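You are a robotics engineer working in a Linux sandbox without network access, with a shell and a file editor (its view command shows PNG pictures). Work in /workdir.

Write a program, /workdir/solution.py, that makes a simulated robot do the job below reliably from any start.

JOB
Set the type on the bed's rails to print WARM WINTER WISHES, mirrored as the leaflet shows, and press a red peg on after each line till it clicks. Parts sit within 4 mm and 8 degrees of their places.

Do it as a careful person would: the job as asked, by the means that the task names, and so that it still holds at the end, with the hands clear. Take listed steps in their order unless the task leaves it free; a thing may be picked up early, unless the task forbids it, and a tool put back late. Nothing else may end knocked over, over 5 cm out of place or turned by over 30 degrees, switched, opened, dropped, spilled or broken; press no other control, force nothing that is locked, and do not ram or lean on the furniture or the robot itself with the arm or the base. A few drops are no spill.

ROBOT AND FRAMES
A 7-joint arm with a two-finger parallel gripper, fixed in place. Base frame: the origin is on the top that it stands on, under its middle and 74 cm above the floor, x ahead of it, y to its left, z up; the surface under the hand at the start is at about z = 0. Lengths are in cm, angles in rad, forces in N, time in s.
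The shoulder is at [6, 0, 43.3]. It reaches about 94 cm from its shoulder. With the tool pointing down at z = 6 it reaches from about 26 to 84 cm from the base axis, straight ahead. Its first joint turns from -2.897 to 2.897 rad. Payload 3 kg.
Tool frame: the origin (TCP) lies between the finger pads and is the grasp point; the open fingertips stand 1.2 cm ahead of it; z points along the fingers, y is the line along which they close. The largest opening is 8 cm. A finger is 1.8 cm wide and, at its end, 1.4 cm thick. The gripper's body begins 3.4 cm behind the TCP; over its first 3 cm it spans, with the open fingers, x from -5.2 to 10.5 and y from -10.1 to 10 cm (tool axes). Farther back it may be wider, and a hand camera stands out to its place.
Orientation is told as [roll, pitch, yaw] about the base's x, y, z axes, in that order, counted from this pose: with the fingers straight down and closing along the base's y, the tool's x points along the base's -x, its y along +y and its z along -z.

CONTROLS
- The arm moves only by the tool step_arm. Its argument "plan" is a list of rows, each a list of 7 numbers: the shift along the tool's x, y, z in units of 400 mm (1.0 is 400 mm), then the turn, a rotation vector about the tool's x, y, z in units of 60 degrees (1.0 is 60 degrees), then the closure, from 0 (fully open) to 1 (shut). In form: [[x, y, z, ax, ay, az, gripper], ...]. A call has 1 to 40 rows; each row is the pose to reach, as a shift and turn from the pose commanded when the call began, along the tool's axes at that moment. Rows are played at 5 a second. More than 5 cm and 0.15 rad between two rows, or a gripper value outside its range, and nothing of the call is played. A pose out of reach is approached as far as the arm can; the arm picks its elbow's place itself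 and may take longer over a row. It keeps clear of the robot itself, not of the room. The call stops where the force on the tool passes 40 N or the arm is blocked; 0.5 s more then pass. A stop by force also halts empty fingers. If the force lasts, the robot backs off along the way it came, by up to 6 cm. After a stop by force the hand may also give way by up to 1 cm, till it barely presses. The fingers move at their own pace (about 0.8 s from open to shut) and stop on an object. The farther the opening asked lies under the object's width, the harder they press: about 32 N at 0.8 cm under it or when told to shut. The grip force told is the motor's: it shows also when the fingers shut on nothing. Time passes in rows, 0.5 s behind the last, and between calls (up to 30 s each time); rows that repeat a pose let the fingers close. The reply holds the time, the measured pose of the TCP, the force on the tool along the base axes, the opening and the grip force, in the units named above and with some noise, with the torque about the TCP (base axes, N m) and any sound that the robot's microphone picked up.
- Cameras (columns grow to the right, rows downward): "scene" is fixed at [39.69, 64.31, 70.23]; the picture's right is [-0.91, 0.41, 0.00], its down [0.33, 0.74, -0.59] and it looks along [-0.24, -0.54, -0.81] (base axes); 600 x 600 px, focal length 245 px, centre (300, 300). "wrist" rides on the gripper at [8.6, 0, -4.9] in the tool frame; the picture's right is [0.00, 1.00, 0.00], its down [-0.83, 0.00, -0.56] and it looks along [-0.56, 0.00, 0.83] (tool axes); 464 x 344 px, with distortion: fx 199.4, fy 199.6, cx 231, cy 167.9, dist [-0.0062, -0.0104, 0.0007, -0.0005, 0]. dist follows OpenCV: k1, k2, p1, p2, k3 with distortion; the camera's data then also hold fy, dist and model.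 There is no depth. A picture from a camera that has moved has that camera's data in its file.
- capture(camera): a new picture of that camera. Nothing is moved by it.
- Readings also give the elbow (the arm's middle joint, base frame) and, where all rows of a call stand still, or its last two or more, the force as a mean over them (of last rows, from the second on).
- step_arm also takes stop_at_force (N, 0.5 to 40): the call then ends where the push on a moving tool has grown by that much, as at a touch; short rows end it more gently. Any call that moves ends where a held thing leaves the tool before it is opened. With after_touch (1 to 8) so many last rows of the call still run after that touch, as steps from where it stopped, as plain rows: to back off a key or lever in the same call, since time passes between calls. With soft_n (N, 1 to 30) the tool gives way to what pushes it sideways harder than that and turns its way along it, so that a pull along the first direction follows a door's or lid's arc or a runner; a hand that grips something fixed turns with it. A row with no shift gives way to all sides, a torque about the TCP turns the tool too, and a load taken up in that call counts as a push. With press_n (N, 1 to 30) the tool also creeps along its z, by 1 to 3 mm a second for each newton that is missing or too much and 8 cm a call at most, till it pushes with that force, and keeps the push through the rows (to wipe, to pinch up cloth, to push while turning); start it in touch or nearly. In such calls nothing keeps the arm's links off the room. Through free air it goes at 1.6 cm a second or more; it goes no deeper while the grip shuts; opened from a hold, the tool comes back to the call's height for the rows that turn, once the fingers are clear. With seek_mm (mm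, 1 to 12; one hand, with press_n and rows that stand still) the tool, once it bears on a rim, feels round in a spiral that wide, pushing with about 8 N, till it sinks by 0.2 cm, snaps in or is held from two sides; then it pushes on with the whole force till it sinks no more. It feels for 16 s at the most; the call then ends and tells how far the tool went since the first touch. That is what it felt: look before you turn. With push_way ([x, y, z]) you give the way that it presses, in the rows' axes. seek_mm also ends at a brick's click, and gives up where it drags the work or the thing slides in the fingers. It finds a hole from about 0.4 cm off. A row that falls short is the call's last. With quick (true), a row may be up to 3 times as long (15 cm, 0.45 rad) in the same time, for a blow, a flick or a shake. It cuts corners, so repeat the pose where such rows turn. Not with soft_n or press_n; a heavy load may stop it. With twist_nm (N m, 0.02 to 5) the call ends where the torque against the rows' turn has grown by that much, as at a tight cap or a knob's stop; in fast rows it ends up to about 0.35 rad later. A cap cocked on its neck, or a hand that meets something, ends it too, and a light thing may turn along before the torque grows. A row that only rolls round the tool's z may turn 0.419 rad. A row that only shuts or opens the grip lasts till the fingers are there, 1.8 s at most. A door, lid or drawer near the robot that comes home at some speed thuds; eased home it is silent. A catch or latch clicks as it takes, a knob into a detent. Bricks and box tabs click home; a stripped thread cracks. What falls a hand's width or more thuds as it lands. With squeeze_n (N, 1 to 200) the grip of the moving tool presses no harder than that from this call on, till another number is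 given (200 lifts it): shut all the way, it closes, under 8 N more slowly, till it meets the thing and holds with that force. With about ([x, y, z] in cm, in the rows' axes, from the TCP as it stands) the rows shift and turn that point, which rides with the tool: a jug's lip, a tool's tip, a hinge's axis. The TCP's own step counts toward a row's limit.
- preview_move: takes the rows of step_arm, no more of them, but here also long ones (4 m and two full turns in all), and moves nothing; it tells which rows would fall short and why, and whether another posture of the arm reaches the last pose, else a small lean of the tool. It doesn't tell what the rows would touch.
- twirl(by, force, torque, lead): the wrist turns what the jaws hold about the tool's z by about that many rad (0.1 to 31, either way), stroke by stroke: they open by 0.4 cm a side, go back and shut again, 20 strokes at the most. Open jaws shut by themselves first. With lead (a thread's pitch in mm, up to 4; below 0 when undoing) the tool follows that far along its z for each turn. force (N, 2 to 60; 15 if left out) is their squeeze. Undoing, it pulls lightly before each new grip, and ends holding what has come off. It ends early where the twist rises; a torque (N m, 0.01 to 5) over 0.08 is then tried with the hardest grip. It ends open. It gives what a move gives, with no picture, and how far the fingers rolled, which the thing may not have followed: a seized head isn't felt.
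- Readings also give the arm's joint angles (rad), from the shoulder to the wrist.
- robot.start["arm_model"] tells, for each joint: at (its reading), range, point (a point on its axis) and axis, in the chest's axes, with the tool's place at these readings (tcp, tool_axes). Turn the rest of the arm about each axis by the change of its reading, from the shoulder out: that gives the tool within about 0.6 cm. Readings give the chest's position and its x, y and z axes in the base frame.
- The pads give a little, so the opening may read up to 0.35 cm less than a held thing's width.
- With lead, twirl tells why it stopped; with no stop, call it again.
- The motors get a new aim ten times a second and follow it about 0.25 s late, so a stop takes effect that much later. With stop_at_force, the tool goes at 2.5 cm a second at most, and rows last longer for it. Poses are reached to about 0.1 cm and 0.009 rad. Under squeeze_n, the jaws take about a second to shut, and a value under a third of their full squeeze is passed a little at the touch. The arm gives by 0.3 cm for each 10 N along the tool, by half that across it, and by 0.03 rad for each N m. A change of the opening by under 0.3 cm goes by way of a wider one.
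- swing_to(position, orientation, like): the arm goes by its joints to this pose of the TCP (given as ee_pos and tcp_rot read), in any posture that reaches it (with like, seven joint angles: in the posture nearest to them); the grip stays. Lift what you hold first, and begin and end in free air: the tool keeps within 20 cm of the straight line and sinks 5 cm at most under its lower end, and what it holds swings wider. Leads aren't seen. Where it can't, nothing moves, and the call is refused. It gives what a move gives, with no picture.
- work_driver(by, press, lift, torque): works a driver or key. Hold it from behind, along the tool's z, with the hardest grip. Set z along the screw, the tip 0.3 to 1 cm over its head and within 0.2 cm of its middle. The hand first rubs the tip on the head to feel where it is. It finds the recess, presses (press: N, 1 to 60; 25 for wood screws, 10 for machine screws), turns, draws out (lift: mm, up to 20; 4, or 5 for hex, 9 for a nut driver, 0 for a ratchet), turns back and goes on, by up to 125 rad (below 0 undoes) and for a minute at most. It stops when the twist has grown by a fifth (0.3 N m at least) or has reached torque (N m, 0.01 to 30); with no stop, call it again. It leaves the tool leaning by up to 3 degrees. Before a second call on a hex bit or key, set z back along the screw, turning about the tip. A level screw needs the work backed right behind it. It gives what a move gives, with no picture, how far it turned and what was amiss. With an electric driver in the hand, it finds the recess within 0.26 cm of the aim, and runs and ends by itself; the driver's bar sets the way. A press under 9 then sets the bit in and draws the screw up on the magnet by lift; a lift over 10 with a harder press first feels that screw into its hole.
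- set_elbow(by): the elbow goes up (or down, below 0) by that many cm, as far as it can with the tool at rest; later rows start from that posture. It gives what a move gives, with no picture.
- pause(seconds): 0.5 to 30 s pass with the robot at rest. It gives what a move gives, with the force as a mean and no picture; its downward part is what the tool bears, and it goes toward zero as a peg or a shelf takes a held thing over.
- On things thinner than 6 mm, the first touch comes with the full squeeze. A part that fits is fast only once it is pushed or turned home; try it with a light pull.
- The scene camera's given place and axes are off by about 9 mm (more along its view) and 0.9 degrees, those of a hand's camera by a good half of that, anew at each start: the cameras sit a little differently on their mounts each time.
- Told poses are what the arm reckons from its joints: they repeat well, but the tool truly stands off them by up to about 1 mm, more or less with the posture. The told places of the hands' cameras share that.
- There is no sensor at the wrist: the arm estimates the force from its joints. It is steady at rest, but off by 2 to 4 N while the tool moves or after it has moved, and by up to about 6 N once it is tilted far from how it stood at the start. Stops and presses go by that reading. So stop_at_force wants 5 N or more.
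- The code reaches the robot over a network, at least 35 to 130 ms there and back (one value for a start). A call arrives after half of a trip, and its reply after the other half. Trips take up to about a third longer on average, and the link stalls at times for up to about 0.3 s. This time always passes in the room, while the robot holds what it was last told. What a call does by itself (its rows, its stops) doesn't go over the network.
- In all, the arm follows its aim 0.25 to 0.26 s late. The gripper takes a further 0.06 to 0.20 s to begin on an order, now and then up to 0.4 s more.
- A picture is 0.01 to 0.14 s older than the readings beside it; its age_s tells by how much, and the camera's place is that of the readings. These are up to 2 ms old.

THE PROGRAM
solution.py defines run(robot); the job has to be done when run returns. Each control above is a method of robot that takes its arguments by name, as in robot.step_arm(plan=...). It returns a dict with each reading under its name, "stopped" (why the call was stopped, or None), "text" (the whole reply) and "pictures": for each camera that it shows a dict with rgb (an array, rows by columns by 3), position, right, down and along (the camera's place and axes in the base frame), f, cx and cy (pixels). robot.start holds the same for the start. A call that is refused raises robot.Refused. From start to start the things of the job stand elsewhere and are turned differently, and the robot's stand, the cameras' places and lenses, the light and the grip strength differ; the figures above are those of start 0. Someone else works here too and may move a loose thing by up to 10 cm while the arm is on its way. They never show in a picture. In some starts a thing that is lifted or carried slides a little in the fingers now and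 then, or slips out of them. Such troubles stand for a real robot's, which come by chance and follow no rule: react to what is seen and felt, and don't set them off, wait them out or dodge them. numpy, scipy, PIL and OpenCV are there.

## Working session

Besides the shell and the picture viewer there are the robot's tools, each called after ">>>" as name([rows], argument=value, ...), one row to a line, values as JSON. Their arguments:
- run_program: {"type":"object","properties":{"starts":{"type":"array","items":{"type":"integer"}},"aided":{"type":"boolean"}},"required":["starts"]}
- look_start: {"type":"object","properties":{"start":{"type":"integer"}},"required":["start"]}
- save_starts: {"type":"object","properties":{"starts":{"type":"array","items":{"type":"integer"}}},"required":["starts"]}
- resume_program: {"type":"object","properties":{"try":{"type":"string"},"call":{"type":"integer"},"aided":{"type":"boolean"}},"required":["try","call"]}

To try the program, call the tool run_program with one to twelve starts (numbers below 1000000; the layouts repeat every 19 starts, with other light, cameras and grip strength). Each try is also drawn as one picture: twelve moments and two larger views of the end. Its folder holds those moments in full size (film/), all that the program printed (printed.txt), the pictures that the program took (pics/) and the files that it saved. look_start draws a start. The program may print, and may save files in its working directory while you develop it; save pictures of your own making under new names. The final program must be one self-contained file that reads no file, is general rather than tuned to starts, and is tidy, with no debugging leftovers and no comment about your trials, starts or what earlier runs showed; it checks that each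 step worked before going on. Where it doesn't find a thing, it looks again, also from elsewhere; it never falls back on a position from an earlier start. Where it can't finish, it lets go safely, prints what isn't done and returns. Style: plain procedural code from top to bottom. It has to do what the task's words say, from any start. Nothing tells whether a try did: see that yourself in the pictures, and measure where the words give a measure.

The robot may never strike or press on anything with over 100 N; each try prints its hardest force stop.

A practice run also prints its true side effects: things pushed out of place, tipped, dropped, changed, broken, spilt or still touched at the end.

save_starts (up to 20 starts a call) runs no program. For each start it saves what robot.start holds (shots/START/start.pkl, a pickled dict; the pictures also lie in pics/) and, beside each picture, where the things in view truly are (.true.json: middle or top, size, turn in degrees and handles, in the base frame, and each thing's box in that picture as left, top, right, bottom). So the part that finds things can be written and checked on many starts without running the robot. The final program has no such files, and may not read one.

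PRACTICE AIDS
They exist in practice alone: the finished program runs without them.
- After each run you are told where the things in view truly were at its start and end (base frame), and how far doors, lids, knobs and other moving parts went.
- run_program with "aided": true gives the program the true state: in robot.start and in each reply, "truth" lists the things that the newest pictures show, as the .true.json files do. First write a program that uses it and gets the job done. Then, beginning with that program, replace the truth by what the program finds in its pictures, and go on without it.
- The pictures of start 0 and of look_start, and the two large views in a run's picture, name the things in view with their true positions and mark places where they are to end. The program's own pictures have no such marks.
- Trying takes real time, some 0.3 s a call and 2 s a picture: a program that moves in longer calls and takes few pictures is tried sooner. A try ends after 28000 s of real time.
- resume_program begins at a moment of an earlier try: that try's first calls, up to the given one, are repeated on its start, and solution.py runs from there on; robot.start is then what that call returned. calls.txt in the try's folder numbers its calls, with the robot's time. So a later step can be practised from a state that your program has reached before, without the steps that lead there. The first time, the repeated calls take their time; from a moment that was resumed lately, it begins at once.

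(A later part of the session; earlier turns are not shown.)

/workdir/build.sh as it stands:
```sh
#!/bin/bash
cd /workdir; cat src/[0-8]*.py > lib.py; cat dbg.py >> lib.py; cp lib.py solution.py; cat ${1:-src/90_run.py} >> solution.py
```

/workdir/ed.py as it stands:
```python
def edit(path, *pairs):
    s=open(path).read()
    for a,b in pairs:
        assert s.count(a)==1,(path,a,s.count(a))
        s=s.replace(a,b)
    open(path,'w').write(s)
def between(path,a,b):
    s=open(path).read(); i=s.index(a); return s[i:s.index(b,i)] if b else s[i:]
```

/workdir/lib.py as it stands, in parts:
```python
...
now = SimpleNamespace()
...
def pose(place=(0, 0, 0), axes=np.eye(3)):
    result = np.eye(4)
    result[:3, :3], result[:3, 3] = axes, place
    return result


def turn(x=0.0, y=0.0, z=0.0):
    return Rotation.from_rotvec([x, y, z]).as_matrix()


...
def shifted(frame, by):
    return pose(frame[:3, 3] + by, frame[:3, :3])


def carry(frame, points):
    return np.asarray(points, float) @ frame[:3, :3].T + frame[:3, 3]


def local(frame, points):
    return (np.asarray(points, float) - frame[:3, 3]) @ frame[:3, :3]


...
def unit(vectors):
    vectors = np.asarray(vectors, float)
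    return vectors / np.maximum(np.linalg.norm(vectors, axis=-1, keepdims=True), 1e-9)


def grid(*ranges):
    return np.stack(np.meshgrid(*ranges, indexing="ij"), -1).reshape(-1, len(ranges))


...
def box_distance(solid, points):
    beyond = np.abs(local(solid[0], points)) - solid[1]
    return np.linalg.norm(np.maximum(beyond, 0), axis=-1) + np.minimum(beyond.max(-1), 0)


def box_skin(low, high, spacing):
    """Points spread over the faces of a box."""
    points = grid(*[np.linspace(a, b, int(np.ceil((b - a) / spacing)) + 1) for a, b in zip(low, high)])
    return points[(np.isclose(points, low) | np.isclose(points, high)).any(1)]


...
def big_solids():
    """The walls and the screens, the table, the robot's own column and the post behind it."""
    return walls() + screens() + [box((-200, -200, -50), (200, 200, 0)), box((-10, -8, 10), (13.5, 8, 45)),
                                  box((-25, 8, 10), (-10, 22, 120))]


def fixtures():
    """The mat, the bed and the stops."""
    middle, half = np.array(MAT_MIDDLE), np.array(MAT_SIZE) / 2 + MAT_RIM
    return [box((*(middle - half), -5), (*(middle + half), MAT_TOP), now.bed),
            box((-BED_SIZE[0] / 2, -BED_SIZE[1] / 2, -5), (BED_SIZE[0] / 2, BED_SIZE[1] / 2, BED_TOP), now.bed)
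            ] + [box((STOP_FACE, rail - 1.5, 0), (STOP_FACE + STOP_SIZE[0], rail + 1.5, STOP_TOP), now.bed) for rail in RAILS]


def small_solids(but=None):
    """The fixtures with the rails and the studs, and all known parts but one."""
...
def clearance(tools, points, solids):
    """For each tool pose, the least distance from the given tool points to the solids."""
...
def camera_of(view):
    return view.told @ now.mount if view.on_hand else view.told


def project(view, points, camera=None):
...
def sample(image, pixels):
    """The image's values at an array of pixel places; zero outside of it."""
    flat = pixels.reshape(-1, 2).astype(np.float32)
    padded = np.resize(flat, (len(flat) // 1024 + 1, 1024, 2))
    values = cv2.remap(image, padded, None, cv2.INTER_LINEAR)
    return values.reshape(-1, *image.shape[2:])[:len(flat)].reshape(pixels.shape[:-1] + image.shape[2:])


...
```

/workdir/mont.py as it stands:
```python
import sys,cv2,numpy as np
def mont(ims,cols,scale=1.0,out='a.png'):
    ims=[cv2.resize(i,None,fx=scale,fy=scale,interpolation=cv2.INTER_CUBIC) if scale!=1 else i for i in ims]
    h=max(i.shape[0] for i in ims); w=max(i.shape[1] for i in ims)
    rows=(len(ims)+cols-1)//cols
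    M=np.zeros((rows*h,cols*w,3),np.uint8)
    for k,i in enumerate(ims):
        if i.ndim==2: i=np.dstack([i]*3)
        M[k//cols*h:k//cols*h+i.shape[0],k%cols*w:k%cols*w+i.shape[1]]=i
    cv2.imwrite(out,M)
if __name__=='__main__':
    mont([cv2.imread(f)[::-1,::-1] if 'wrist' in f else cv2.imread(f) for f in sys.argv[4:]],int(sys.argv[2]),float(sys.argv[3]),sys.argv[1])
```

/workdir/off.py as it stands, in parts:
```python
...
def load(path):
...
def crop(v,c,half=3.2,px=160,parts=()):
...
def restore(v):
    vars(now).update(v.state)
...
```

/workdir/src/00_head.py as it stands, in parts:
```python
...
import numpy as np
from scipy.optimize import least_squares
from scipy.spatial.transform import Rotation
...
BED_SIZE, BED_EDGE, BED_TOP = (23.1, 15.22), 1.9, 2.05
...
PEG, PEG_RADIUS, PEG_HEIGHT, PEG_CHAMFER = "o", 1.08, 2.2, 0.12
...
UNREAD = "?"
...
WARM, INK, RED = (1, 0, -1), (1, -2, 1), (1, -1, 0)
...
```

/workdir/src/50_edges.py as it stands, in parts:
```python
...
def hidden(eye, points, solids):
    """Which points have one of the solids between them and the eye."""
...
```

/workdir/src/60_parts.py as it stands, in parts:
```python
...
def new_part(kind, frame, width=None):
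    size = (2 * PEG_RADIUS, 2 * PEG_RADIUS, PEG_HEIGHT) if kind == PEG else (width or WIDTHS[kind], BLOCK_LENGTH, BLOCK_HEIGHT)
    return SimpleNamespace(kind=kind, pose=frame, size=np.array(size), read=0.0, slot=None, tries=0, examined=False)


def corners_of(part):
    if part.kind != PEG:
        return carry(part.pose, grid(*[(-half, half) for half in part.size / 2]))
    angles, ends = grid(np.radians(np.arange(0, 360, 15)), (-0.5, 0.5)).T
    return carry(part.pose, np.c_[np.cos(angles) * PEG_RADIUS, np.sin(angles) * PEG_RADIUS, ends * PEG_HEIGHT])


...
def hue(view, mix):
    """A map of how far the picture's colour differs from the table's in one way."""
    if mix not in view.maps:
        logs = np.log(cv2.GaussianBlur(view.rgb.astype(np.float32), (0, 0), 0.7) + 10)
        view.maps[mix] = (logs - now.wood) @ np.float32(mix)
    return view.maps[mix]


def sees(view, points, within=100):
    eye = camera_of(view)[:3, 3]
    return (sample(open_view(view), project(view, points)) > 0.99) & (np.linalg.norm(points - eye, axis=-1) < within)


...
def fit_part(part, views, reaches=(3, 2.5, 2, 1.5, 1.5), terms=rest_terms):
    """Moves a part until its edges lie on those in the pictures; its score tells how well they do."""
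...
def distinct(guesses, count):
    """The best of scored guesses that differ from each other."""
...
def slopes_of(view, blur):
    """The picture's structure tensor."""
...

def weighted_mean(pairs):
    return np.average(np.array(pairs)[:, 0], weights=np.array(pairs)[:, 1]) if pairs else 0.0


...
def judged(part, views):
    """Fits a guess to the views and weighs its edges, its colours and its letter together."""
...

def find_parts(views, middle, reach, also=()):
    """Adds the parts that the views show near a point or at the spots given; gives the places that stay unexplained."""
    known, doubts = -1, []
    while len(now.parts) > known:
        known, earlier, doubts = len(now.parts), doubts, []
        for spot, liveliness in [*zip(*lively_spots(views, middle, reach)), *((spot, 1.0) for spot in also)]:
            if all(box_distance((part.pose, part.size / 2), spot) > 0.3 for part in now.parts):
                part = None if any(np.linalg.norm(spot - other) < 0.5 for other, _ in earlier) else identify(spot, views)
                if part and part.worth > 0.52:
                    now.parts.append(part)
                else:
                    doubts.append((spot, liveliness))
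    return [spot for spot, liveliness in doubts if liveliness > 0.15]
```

```bash
cd /workdir && export OMP_NUM_THREADS=1 OPENBLAS_NUM_THREADS=1 && cat > v4.py <<'E'
from off import *
# v4.py cols half px run:view,view@x,y,z(bed) ...
cols,half,px=int(sys.argv[1]),float(sys.argv[2]),int(sys.argv[3]); ims=[]
for a in sys.argv[4:]:
    run,rest=a.split(':'); vs,at=rest.split('@'); V={v.number:v for v in load('runs/'+run.replace('_','_start'))}
    for n in vs.split(','):
        v=V[int(n)]; restore(v); im=crop(v,carry(now.bed,[float(x) for x in at.split(',')]),half,px); cv2.putText(im,run[4:]+':'+n,(3,14),0,0.5,(0,255,255),1); ims.append(im)
while len(ims)%cols: ims.append(0*ims[0])
cv2.imwrite('a.png',np.vstack([np.hstack(ims[k:k+cols]) for k in range(0,len(ims),cols)]))
E
python v4.py 4 5.5 250 023_28:102,103@-4,2,3.9 023_53:66,67@7.4,0.8,4.5 023_50:37,39@-4,1.7,3.8 023_21:163,164@-2.5,-2.8,5
```

```text
(no output)
```

View /workdir/a.png

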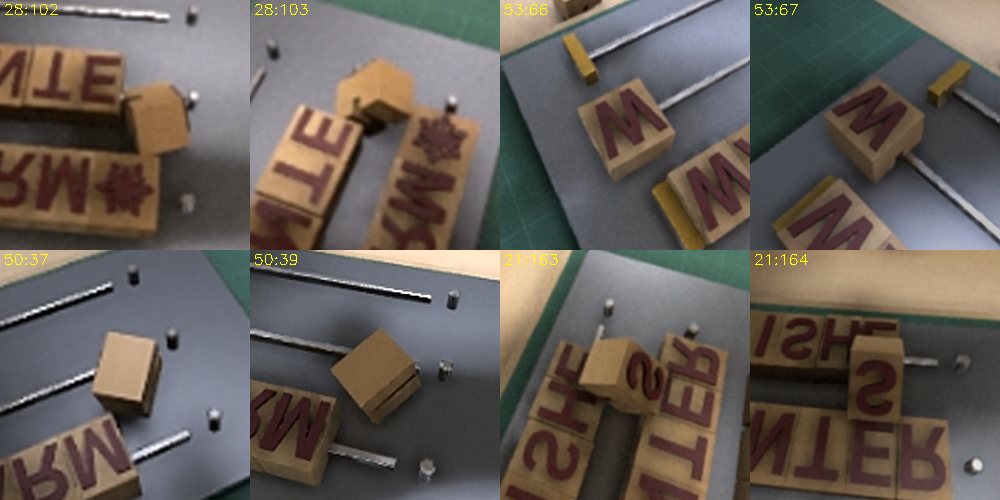

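```bash
cd /workdir && python - <<'E'
from ed import *
for n in ['hue','sees','part_edges','facing_edges','edges_seen','distinct','slopes_of','edge_answers','block_colours','peg_colours']:
    print(between('src/60_parts.py','def %s('%n,'\n\n\n'))
print(between('src/50_edges.py','def hidden(','\n\n\n'))
E
```

```text
def hue(view, mix):
    """A map of how far the picture's colour differs from the table's in one way."""
    if mix not in view.maps:
        logs = np.log(cv2.GaussianBlur(view.rgb.astype(np.float32), (0, 0), 0.7) + 10)
        view.maps[mix] = (logs - now.wood) @ np.float32(mix)
    return view.maps[mix]
def sees(view, points, within=100):
    eye = camera_of(view)[:3, 3]
    return (sample(open_view(view), project(view, points)) > 0.99) & (np.linalg.norm(points - eye, axis=-1) < within)
def part_edges(kind, width):
    """Points on a part's edges, with their directions, the normals of the two faces there and their sort."""
    rows = []

    def add(start, end, one, other, sort, spacing):
        points, directions, _ = edge_points([(start, end)], spacing, min(0.1, np.linalg.norm(end - start) / 4))
        rows.extend((point, direction, one, other, (sort,) * 3) for point, direction in zip(points, directions))

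    if kind == PEG:
        angles = np.radians(np.arange(0, 361, 10))
        ring, axis = np.c_[np.cos(angles), np.sin(angles), 0 * angles], UP * PEG_HEIGHT / 2
        foot, shoulder = PEG_RADIUS * ring - axis, PEG_RADIUS * ring + axis - PEG_CHAMFER * UP
        crown = (PEG_RADIUS - PEG_CHAMFER) * ring + axis
        for k, outward in enumerate(unit(ring[:-1] + ring[1:])):
            add(foot[k], shoulder[k], turn(z=-np.radians(10)) @ outward, outward, ROUND, 0.25)
            add(foot[k], foot[k + 1], -UP, outward, ROUND, 1)
            add(shoulder[k], shoulder[k + 1], outward, outward + UP, ROUND, 1)
            add(crown[k], crown[k + 1], UP, outward + UP, CROWN, 1)
    else:
        end, slit, foot = BLOCK_LENGTH / 2, GROOVE_WIDTH / 2, -BLOCK_HEIGHT / 2
        top, roof, across = -foot - RELIEF, foot + GROOVE_DEPTH, np.array([width / 2, 0, 0])
        profile = np.array([(0, slit, foot), (0, end, foot), (0, end, top), (0, -end, top), (0, -end, foot),
                            (0, -slit, foot), (0, -slit, roof), (0, slit, roof)])
        normals = np.cross(np.roll(profile, -1, 0) - profile, across)
        for k, (a, b) in enumerate(zip(profile, np.roll(profile, -1, 0))):
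            for side in (-across, across):
                if k < 5:
                    add(a + side, b + side, side, normals[k], CREASE, 0.3)
                else:
                    add(*(a + side, b + side)[::1 if side[0] > 0 else -1], side, side, DARK, 0.12)
            if k in (0, 5):
                add(*(a - across, a + across)[::1 if k else -1], -UP, -UP, DARK, 0.3)
            elif k < 5:
                add(a - across, a + across, normals[k - 1], normals[k], CREASE, 0.3)
        for polygon in GLYPHS.get(kind, []):
            corners = np.c_[np.array(polygon) / 10, np.full(len(polygon), -foot)]
            for a, b in zip(corners, np.roll(corners, -1, 0)):
                add(a, b, UP, np.cross(UP, b - a), GLYPH, 0.25)
    points, directions, one, other, sorts = np.array(rows, float).transpose(1, 0, 2)
    return points, directions, unit(one), unit(other), sorts[:, 0]
def facing_edges(part, eyes):
    """The part's edge points as eyes in its own frame see them, and which of them show."""
    points, _, one, other, sorts = part_edges(part.kind, part.size[0])
    sight = unit(eyes[..., None, :] - points)
    first, second = (sight * one).sum(-1), (sight * other).sum(-1)
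    shown = np.select([sorts == CREASE, sorts == ROUND, sorts == CROWN],
                      [np.maximum(first, second) > 0.1, first * second < 0, (first > 0.1) | (first * second < 0)], first > 0.3)
    near_side = ((sorts == GLYPH) & (second > 0))[..., None]
    if part.kind in GLYPHS:
        beside = points + 0.1 * other + np.where(near_side, RELIEF, -RELIEF) * sight / np.maximum(first, 0.3)[..., None]
        shown &= (sorts != GLYPH) | (sample(glyph_picture(part.kind), beside[..., :2] * 20 + 40) < 0.4) & (
            np.abs(beside[..., :2]) < part.size[:2] / 2 + 0.03).all(-1)
    return points - near_side * UP * RELIEF, shown
def edges_seen(view, part, reach, solids):
    """The part's edge points that a view should show, and what the search across each of them finds."""
    eye = camera_of(view)[:3, 3]
    _, directions, one, other, sorts = part_edges(part.kind, part.size[0])
    points, shown = facing_edges(part, local(part.pose, eye))
    spots, directions = carry(part.pose, points), directions @ part.pose[:3, :3].T
    shown &= sees(view, spots) & ~hidden(eye, spots + 0.1 * UP, solids)
    places, normals, weights = np.zeros((len(spots), 2)), np.zeros((len(spots), 2)), np.zeros(len(spots))
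    outward = np.sign((np.cross(directions, eye - spots) * (spots - part.pose[:3, 3])).sum(1))
    directions = np.where((sorts == ROUND)[:, None], directions * outward[:, None], directions)
    for chosen, mix in ((sorts <= CROWN, None), (sorts == ROUND, RED), (sorts >= DARK, (0, 1.5, 0))):
        chosen = chosen & shown
        if chosen.any():
            image = mixed(view, mix) if mix else tones(view)
            places[chosen], normals[chosen], strength = seek_edges(view, image, spots[chosen], directions[chosen], reach, bool(mix))
            weights[chosen] = strength ** 2 / (strength ** 2 + 0.25 ** 2)
    return spots[shown], places[shown], normals[shown], weights[shown], sorts[shown]
def distinct(guesses, count):
    """The best of scored guesses that differ from each other."""
    kept = []
    for _, part in sorted(guesses, key=lambda guess: -guess[0]):
        if len(kept) < count and not any(other.kind == part.kind and abs(other.size[0] - part.size[0]) < 0.1
                                         and np.all(np.less(apart(other.pose, part.pose), (0.6, 0.35))) for other in kept):
            kept.append(part)
    return kept
def slopes_of(view, blur):
    """The picture's structure tensor."""
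    if ("slopes", blur) not in view.maps:
        across, down = (cv2.Sobel(tones(view), cv2.CV_32F, k, 1 - k, scale=1 / 8) for k in (1, 0))
        tensor = np.dstack([(across * across).sum(2), (across * down).sum(2), (down * down).sum(2)])
        view.maps["slopes", blur] = cv2.GaussianBlur(tensor, (0, 0), blur)
    return view.maps["slopes", blur]
def edge_answers(view, part, frames, shifts):
    """For a part at each pose moved by each shift: how much edge the view shows along its edges, and how much it should."""
    eye, turned = camera_of(view)[:3, 3], frames[:, :3, :3].transpose(0, 2, 1)
    points, shown = facing_edges(part, ((eye - frames[:, :3, 3])[:, None] @ frames[:, :3, :3])[:, 0])
    order = np.argsort(~shown, axis=1, kind="stable")[:, :shown.sum(1).max():2]
    rows = np.arange(len(frames))[:, None]
    spots = points[rows, order] @ turned + frames[:, None, :3, 3]
    along = unit(project(view, spots + 0.05 * part_edges(part.kind, part.size[0])[1][order] @ turned) - project(view, spots))
    middle, seen = frames[0, :3, 3], camera_of(view)
    growth = np.float32(local(seen, middle)[2] / local(seen, middle + shifts)[:, 2])[:, None, None, None]
    pixels = np.float32(project(view, spots) - project(view, middle)) * growth + np.float32(project(view, middle + shifts))[:, None, None]
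    xx, xy, yy = np.moveaxis(sample(slopes_of(view, 0.8), pixels), -1, 0)
    x, y = np.float32(np.moveaxis(along, -1, 0))
    answer = (xx * (y * y - 0.5 * x * x) + yy * (x * x - 0.5 * y * y) - 3 * xy * x * y) / (xx + yy + 0.06)
    worth = shown[rows, order] * sees(view, spots) * 400 / np.sum((eye - middle) ** 2)
    return (np.maximum(answer, 0) * worth).sum(2), worth.sum(1)
def block_colours(part, views):
    """How well the colours on a block's faces suit its pose, from 0 to 1."""
    points, solids, worth = grid(*[np.linspace(-0.33, 0.33, 4) * size for size in part.size]), other_solids(part), []
    for view, axis in product(views, range(3)):
        eye = local(part.pose, camera_of(view)[:3, 3])
        face = np.unique(np.where(np.arange(3) == axis, np.sign(eye[axis]) * part.size[axis] / 2, points), axis=0)
        spots = carry(part.pose, face)
        spots = spots[sees(view, spots) & ~hidden(camera_of(view)[:3, 3], spots, solids)]
        squareness = unit(eye - face.mean(0))[axis] * np.sign(eye[axis])
        if len(spots) > 8 and squareness > 0.2:
            warm, ink, red = (sample(hue(view, mix), project(view, spots)) for mix in (WARM, INK, RED))
            if axis == 2 and eye[2] > 0:
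                good = min(1, np.mean(ink > 0.1) / 0.15) * np.mean((warm > -0.3) & (red < 0.75))
            else:
                good = np.mean((warm > -0.05) & (ink < 0.12))
            worth.append((good, squareness / (eye @ eye)))
    return weighted_mean(worth)
def peg_colours(part, views):
    """How well the red in the pictures fills a peg's outline and ends there, from 0 to 1."""
    corners, middle, solids, worth = corners_of(part), part.pose[:3, 3], other_solids(part), []
    inner = np.vstack([middle + scale * (corners - middle) for scale in (0.3, 0.6, 0.85)])
    for view in views:
        eye = camera_of(view)[:3, 3]
        spots = inner[sees(view, inner) & ~hidden(eye, inner, solids)]
        if len(spots) > 20:
            red = sample(hue(view, RED), project(view, spots))
            around = cv2.convexHull(np.float32(project(view, middle + 1.25 * (corners - middle))))[:, 0]
            spill = np.mean(sample(hue(view, RED) * open_view(view), around) > max(0.5, 0.75 * np.percentile(red, 80)))
            worth.append((min(1, np.mean(red > 0.3) / 0.55) * (1 - spill), len(spots) / np.sum((eye - middle) ** 2)))
    return weighted_mean(worth)
def hidden(eye, points, solids):
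    """Which points have one of the solids between them and the eye."""
    result = np.zeros(len(points), bool)
    for frame, half in solids:
        start, way = local(frame, eye), (points - eye) @ frame[:3, :3] + 1e-9
        a, b = (-half - start) / way, (half - start) / way
        enter, leave = np.minimum(a, b).max(1), np.maximum(a, b).min(1)
        result |= (enter < leave) & (enter < 0.995) & (leave > 0)
    return result
```

```bash
cd /workdir && export OMP_NUM_THREADS=1 OPENBLAS_NUM_THREADS=1 && python - <<'E'
from ed import *
edit('src/60_parts.py',
('''def weighted_mean(''','''def tumbled_guesses(spot, views, part, count):
    """Turns a part every way near a spot, resting on anything, and keeps the poses whose edges fit best."""
    angles = np.radians(np.arange(0, 180, 12))
    frames = np.array([pose(spot, turn(z=heading) @ turn(x=tilt) @ turn(z=spin)) for tilt in angles[:8] + 0.1
                       for heading in np.linspace(0, 2 * np.pi, int(30 * np.sin(tilt)) + 1, endpoint=False)
                       for spin in angles[:1 if part.kind == PEG else None]])
    steps = np.arange(-8, 9) / 4
    shifts = grid(steps, steps, steps)
    shifts = shifts[(np.linalg.norm(shifts, axis=1) < 2) & (clearance(shifted_poses(spot + shifts), np.zeros((1, 3)), small_solids()) > 0.4)]
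    total, weight = np.zeros((len(shifts), len(frames)), np.float32), 5
    for view in views:
        sight = unit(spot - camera_of(view)[:3, 3])
        right = unit(np.cross(sight, camera_of(view)[:3, 1]))
        across = np.array([right, np.cross(sight, right)])
        answer, worth = edge_answers(view, part, frames, grid(steps, steps) @ across, BLUR)
        distance = np.linalg.norm(spot - camera_of(view)[:3, 3])
        cells = np.clip(np.round(4 * shifts @ across.T / (1 + shifts @ sight / distance)[:, None]) + 8, 0, 16)
        total, weight = total + answer[np.int32(cells @ (17, 1))], weight + worth
    match = total / weight
    best = np.argsort(-match, axis=None)[:4000]
    poses = np.array([shifted(frames[k], shifts[j]) for j, k in zip(*np.unravel_index(best, match.shape))]).reshape(-1, 4, 4)
    gaps = clearance(poses, 0.85 * box_skin(-part.size / 2, part.size / 2, 0.6), small_solids() + big_solids())
    return distinct([(score, new_part(part.kind, frame, part.size[0])) for score, frame, gap in zip(match.flat[best], poses, gaps)
                     if -0.15 < gap < 0.7][:300], count)


BLUR = 1.3


def shifted_poses(places):
    return np.array([pose(place) for place in places])


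def weighted_mean('''),
('def edge_answers(view, part, frames, shifts):','def edge_answers(view, part, frames, shifts, blur=0.8):'),
('np.moveaxis(sample(slopes_of(view, 0.8), pixels), -1, 0)','np.moveaxis(sample(slopes_of(view, blur), pixels), -1, 0)'),
('''def find_parts(''','''def odd_spots(views):
    """Places over the bed where the views agree on something in the colours of a part that no known part explains."""
    xs, ys, zs = np.arange(-12, 12.1, 0.4), np.arange(-8, 8.1, 0.4), BED_TOP + np.arange(0.8, 4.3, 0.4)
    spots = carry(now.bed, grid(xs, ys, zs))
    known = [corners_of(part) for part in now.parts] + [carry(frame, grid(*zip(-half, half))) for frame, half in fixtures()[2:]]
    possible, fresh, count = np.min([box_distance(solid, spots) for solid in small_solids()], 0) > 0.5, 0, 0
    for view in views:
        coloured = np.float32((hue(view, WARM) > -0.2) | (hue(view, INK) > 0.2))
        outline = np.zeros(coloured.shape, np.uint8)
        cv2.fillConvexPoly(outline, cv2.convexHull(np.int32(project(view, carry(fixtures()[1][0], grid(*zip(-fixtures()[1][1], fixtures()[1][1])) * (1, 1, 0) + (0, 0, fixtures()[1][1][2]))))), 1)
        for corners in known:
            if (local(camera_of(view), corners)[:, 2] > 2).all():
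                cv2.fillConvexPoly(outline, cv2.convexHull(np.int32(project(view, corners))), 0)
        seen, pixels = sees(view, spots), project(view, spots)
        possible = possible * np.where(seen, sample(cv2.GaussianBlur(coloured, (0, 0), 3), pixels), 1)
        fresh = fresh + seen * sample(cv2.GaussianBlur(coloured * cv2.erode(outline, np.ones((5, 5))), (0, 0), 3), pixels)
        count = count + seen
    odd = gaussian_filter((possible * fresh / np.maximum(count, 1) * (count > 1)).reshape(len(xs), len(ys), len(zs)), 1.5).ravel()
    found = []
    for k in np.argsort(-odd)[:3000]:
        if odd[k] > 0.02 and all(np.linalg.norm(spots[k] - spot) > 3 for spot, _ in found):
            found.append((spots[k], odd[k]))
    return found


def find_parts('''))
edit('src/00_head.py',('from scipy.optimize','from scipy.ndimage import gaussian_filter\nfrom scipy.optimize'))
E
./build.sh; cat > t38.py <<'E'
from off import *
import time
CASES=[('023_start28',(102,103),(49.3,12.7,3.9),2.12),('023_start53',(66,67),(36.0,-25.3,4.5),3.02),('023_start50',(36,37,38,39),(26.2,47.6,3.8),2.73),('023_start21',(161,162,163,164),(41.0,-21.7,5.0),2.18)]
ims=[]
for run,ns,true,w in CASES:
    V={v.number:v for v in load('runs/'+run)}; views=[V[n] for n in ns]; restore(views[0]); now.held=None
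    now.parts=[p for p in now.parts if np.linalg.norm(p.pose[:3,3]-true)>2 or p.slot]
    t=time.time(); found=odd_spots(views); print(run,[(np.round(s-true,1).tolist(),round(o,2)) for s,o in found],round(time.time()-t,1))
    spot=found[0][0]; t=time.time()
    G=tumbled_guesses(spot,views,new_part(UNREAD,np.eye(4),w),12); t1=time.time()-t
    R=[]
    for k,g in enumerate(G):
        for flip in (0,np.pi):
            p=judged(fit_part(new_part(UNREAD,g.pose@pose(axes=turn(x=flip)),w),views,(4,3),lambda p:(np.zeros((1,6)),np.zeros(1))),views); R.append((p.worth,k,p))
    R.sort(key=lambda r:-r[0]); print(round(t1,1),round(time.time()-t,1),[(round(r[0],2),r[1],round(r[2].score,2),np.round(r[2].pose[:3,3]-true,1).tolist()) for r in R[:4]])
    ims+=[crop(v,np.array(true),4,220,[R[0][2]]) for v in views[-2:]]
cv2.imwrite('a.png',np.vstack([np.hstack(ims[:4]),np.hstack(ims[4:])]))
E
python t38.py
```

```text
023_start28 [([0.4, -0.0, -0.2], np.float64(0.82)), ([0.1, -2.0, 2.2], np.float64(0.48)), ([-2.4, -0.6, 1.4], np.float64(0.03))] 0.1
2.6 3.1 [(np.float64(0.66), 3, np.float64(0.68), [0.2, -0.1, 0.0]), (np.float64(0.66), 7, np.float64(0.68), [0.2, -0.1, 0.0]), (np.float64(0.66), 1, np.float64(0.68), [0.2, -0.1, 0.0]), (np.float64(0.65), 8, np.float64(0.67), [0.2, -0.1, 0.0])]
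023_start53 [([0.3, -0.9, 1.6], np.float64(0.6)), ([-0.9, 0.7, -0.8], np.float64(0.42)), ([1.5, -1.3, -1.2], np.float64(0.19)), ([1.9, 1.5, -0.0], np.float64(0.11)), ([-1.7, -2.1, -1.7], np.float64(0.05))] 0.1Traceback (most recent call last):
  File "/workdir/t38.py", line 10, in <module>
    G=tumbled_guesses(spot,views,new_part(UNREAD,np.eye(4),w),12); t1=time.time()-t
  File "/workdir/lib.py", line 1040, in tumbled_guesses
    answer, worth = edge_answers(view, part, frames, grid(steps, steps) @ across, BLUR)
                    ~~~~~~~~~~~~^^^^^^^^^^^^^^^^^^^^^^^^^^^^^^^^^^^^^^^^^^^^^^^^^^^^^^^
  File "/workdir/lib.py", line 1005, in edge_answers
    xx, xy, yy = np.moveaxis(sample(slopes_of(view, blur), pixels), -1, 0)
                             ~~~~~~^^^^^^^^^^^^^^^^^^^^^^^^^^^^^^^
  File "/workdir/lib.py", line 498, in sample
    values = cv2.remap(image, padded, None, cv2.INTER_LINEAR)
cv2.error: OpenCV(4.12.0) /io/opencv/modules/imgproc/src/imgwarp.cpp:1713: error: (-215:Assertion failed) dst.cols < SHRT_MAX && dst.rows < SHRT_MAX && src.cols < SHRT_MAX && src.rows < SHRT_MAX in function 'remap'
```

View /workdir/a.png

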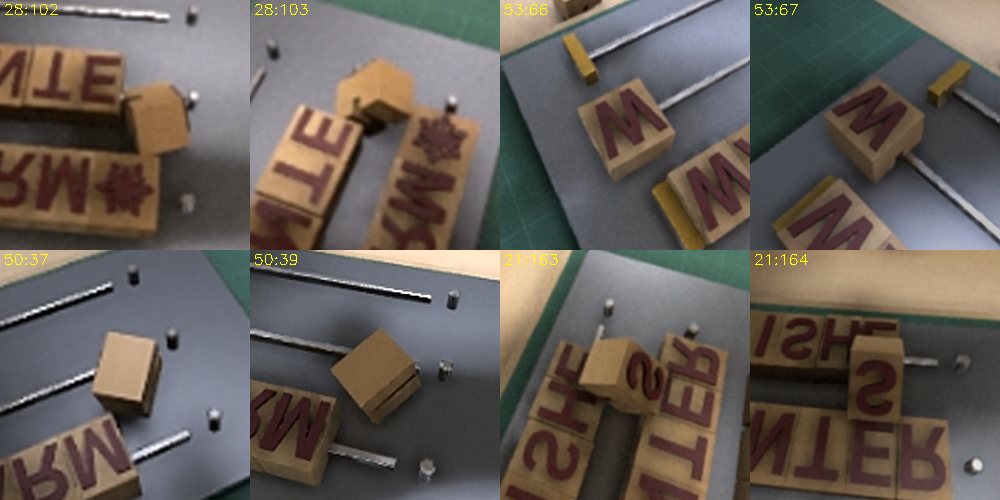

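```bash
cd /workdir && export OMP_NUM_THREADS=1 OPENBLAS_NUM_THREADS=1 && python - <<'E'
from ed import *
edit('src/60_parts.py',
('''        answer, worth = edge_answers(view, part, frames, grid(steps, steps) @ across, BLUR)
''','''        answer, worth = (np.hstack(pieces) for pieces in zip(*(
            edge_answers(view, part, some, grid(steps, steps) @ across, BLUR) for some in np.array_split(frames, 12))))
'''))
E
./build.sh; sed -i 's/023_start53.,(66,67)/023_start53'"'"',(65,66,67,68)/; s/round(r\[0\],2),r\[1\],round(r\[2\].score,2)/float(round(r[0],2)),r[1],float(round(r[2].score,2))/; s/round(o,2))/float(round(o,2)))/' t38.py; python t38.py
```

```text
023_start28 [([0.4, -0.0, -0.2], 0.82), ([0.1, -2.0, 2.2], 0.48), ([-2.4, -0.6, 1.4], 0.03)] 0.1
1.8 2.4 [(0.66, 3, 0.68, [0.2, -0.1, 0.0]), (0.66, 7, 0.68, [0.2, -0.1, 0.0]), (0.66, 1, 0.68, [0.2, -0.1, 0.0]), (0.65, 8, 0.67, [0.2, -0.1, 0.0])]
023_start53 [([0.7, -0.5, 1.6], 0.46), ([1.5, 0.3, -1.2], 0.24), ([-1.3, -0.9, -0.8], 0.2), ([-0.9, 2.3, -1.7], 0.05), ([-1.7, 1.5, 1.2], 0.02)] 0.1
3.3 4.2 [(0.59, 4, 0.6, [0.0, -0.2, -0.0]), (0.56, 10, 0.56, [0.0, -0.1, -0.2]), (0.55, 6, 0.55, [0.1, -0.4, 0.0]), (0.55, 2, 0.55, [0.0, -0.4, 0.1])]
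023_start50 [([0.4, -0.0, 0.3], 0.85), ([2.0, -1.6, 2.3], 0.09), ([-1.6, 2.0, -1.0], 0.04)] 0.1
2.9 3.8 [(0.79, 3, 0.79, [0.2, 0.0, 0.0]), (0.79, 0, 0.79, [0.2, 0.0, 0.0]), (0.78, 2, 0.79, [0.2, 0.0, 0.0]), (0.78, 1, 0.79, [0.2, 0.0, 0.0])]
023_start21 [([-0.1, -0.9, 0.2], 0.31), ([-2.9, -0.1, 1.0], 0.07), ([1.5, 0.3, -2.2], 0.06), ([-1.7, 0.3, -2.2], 0.04)] 0.1
3.2 4.4 [(0.76, 0, 0.76, [-0.0, -0.1, -0.1]), (0.75, 1, 0.75, [-0.0, -0.1, -0.1]), (0.75, 2, 0.75, [-0.0, -0.1, -0.1]), (0.56, 7, 0.56, [-0.0, -0.2, -0.0])]
```

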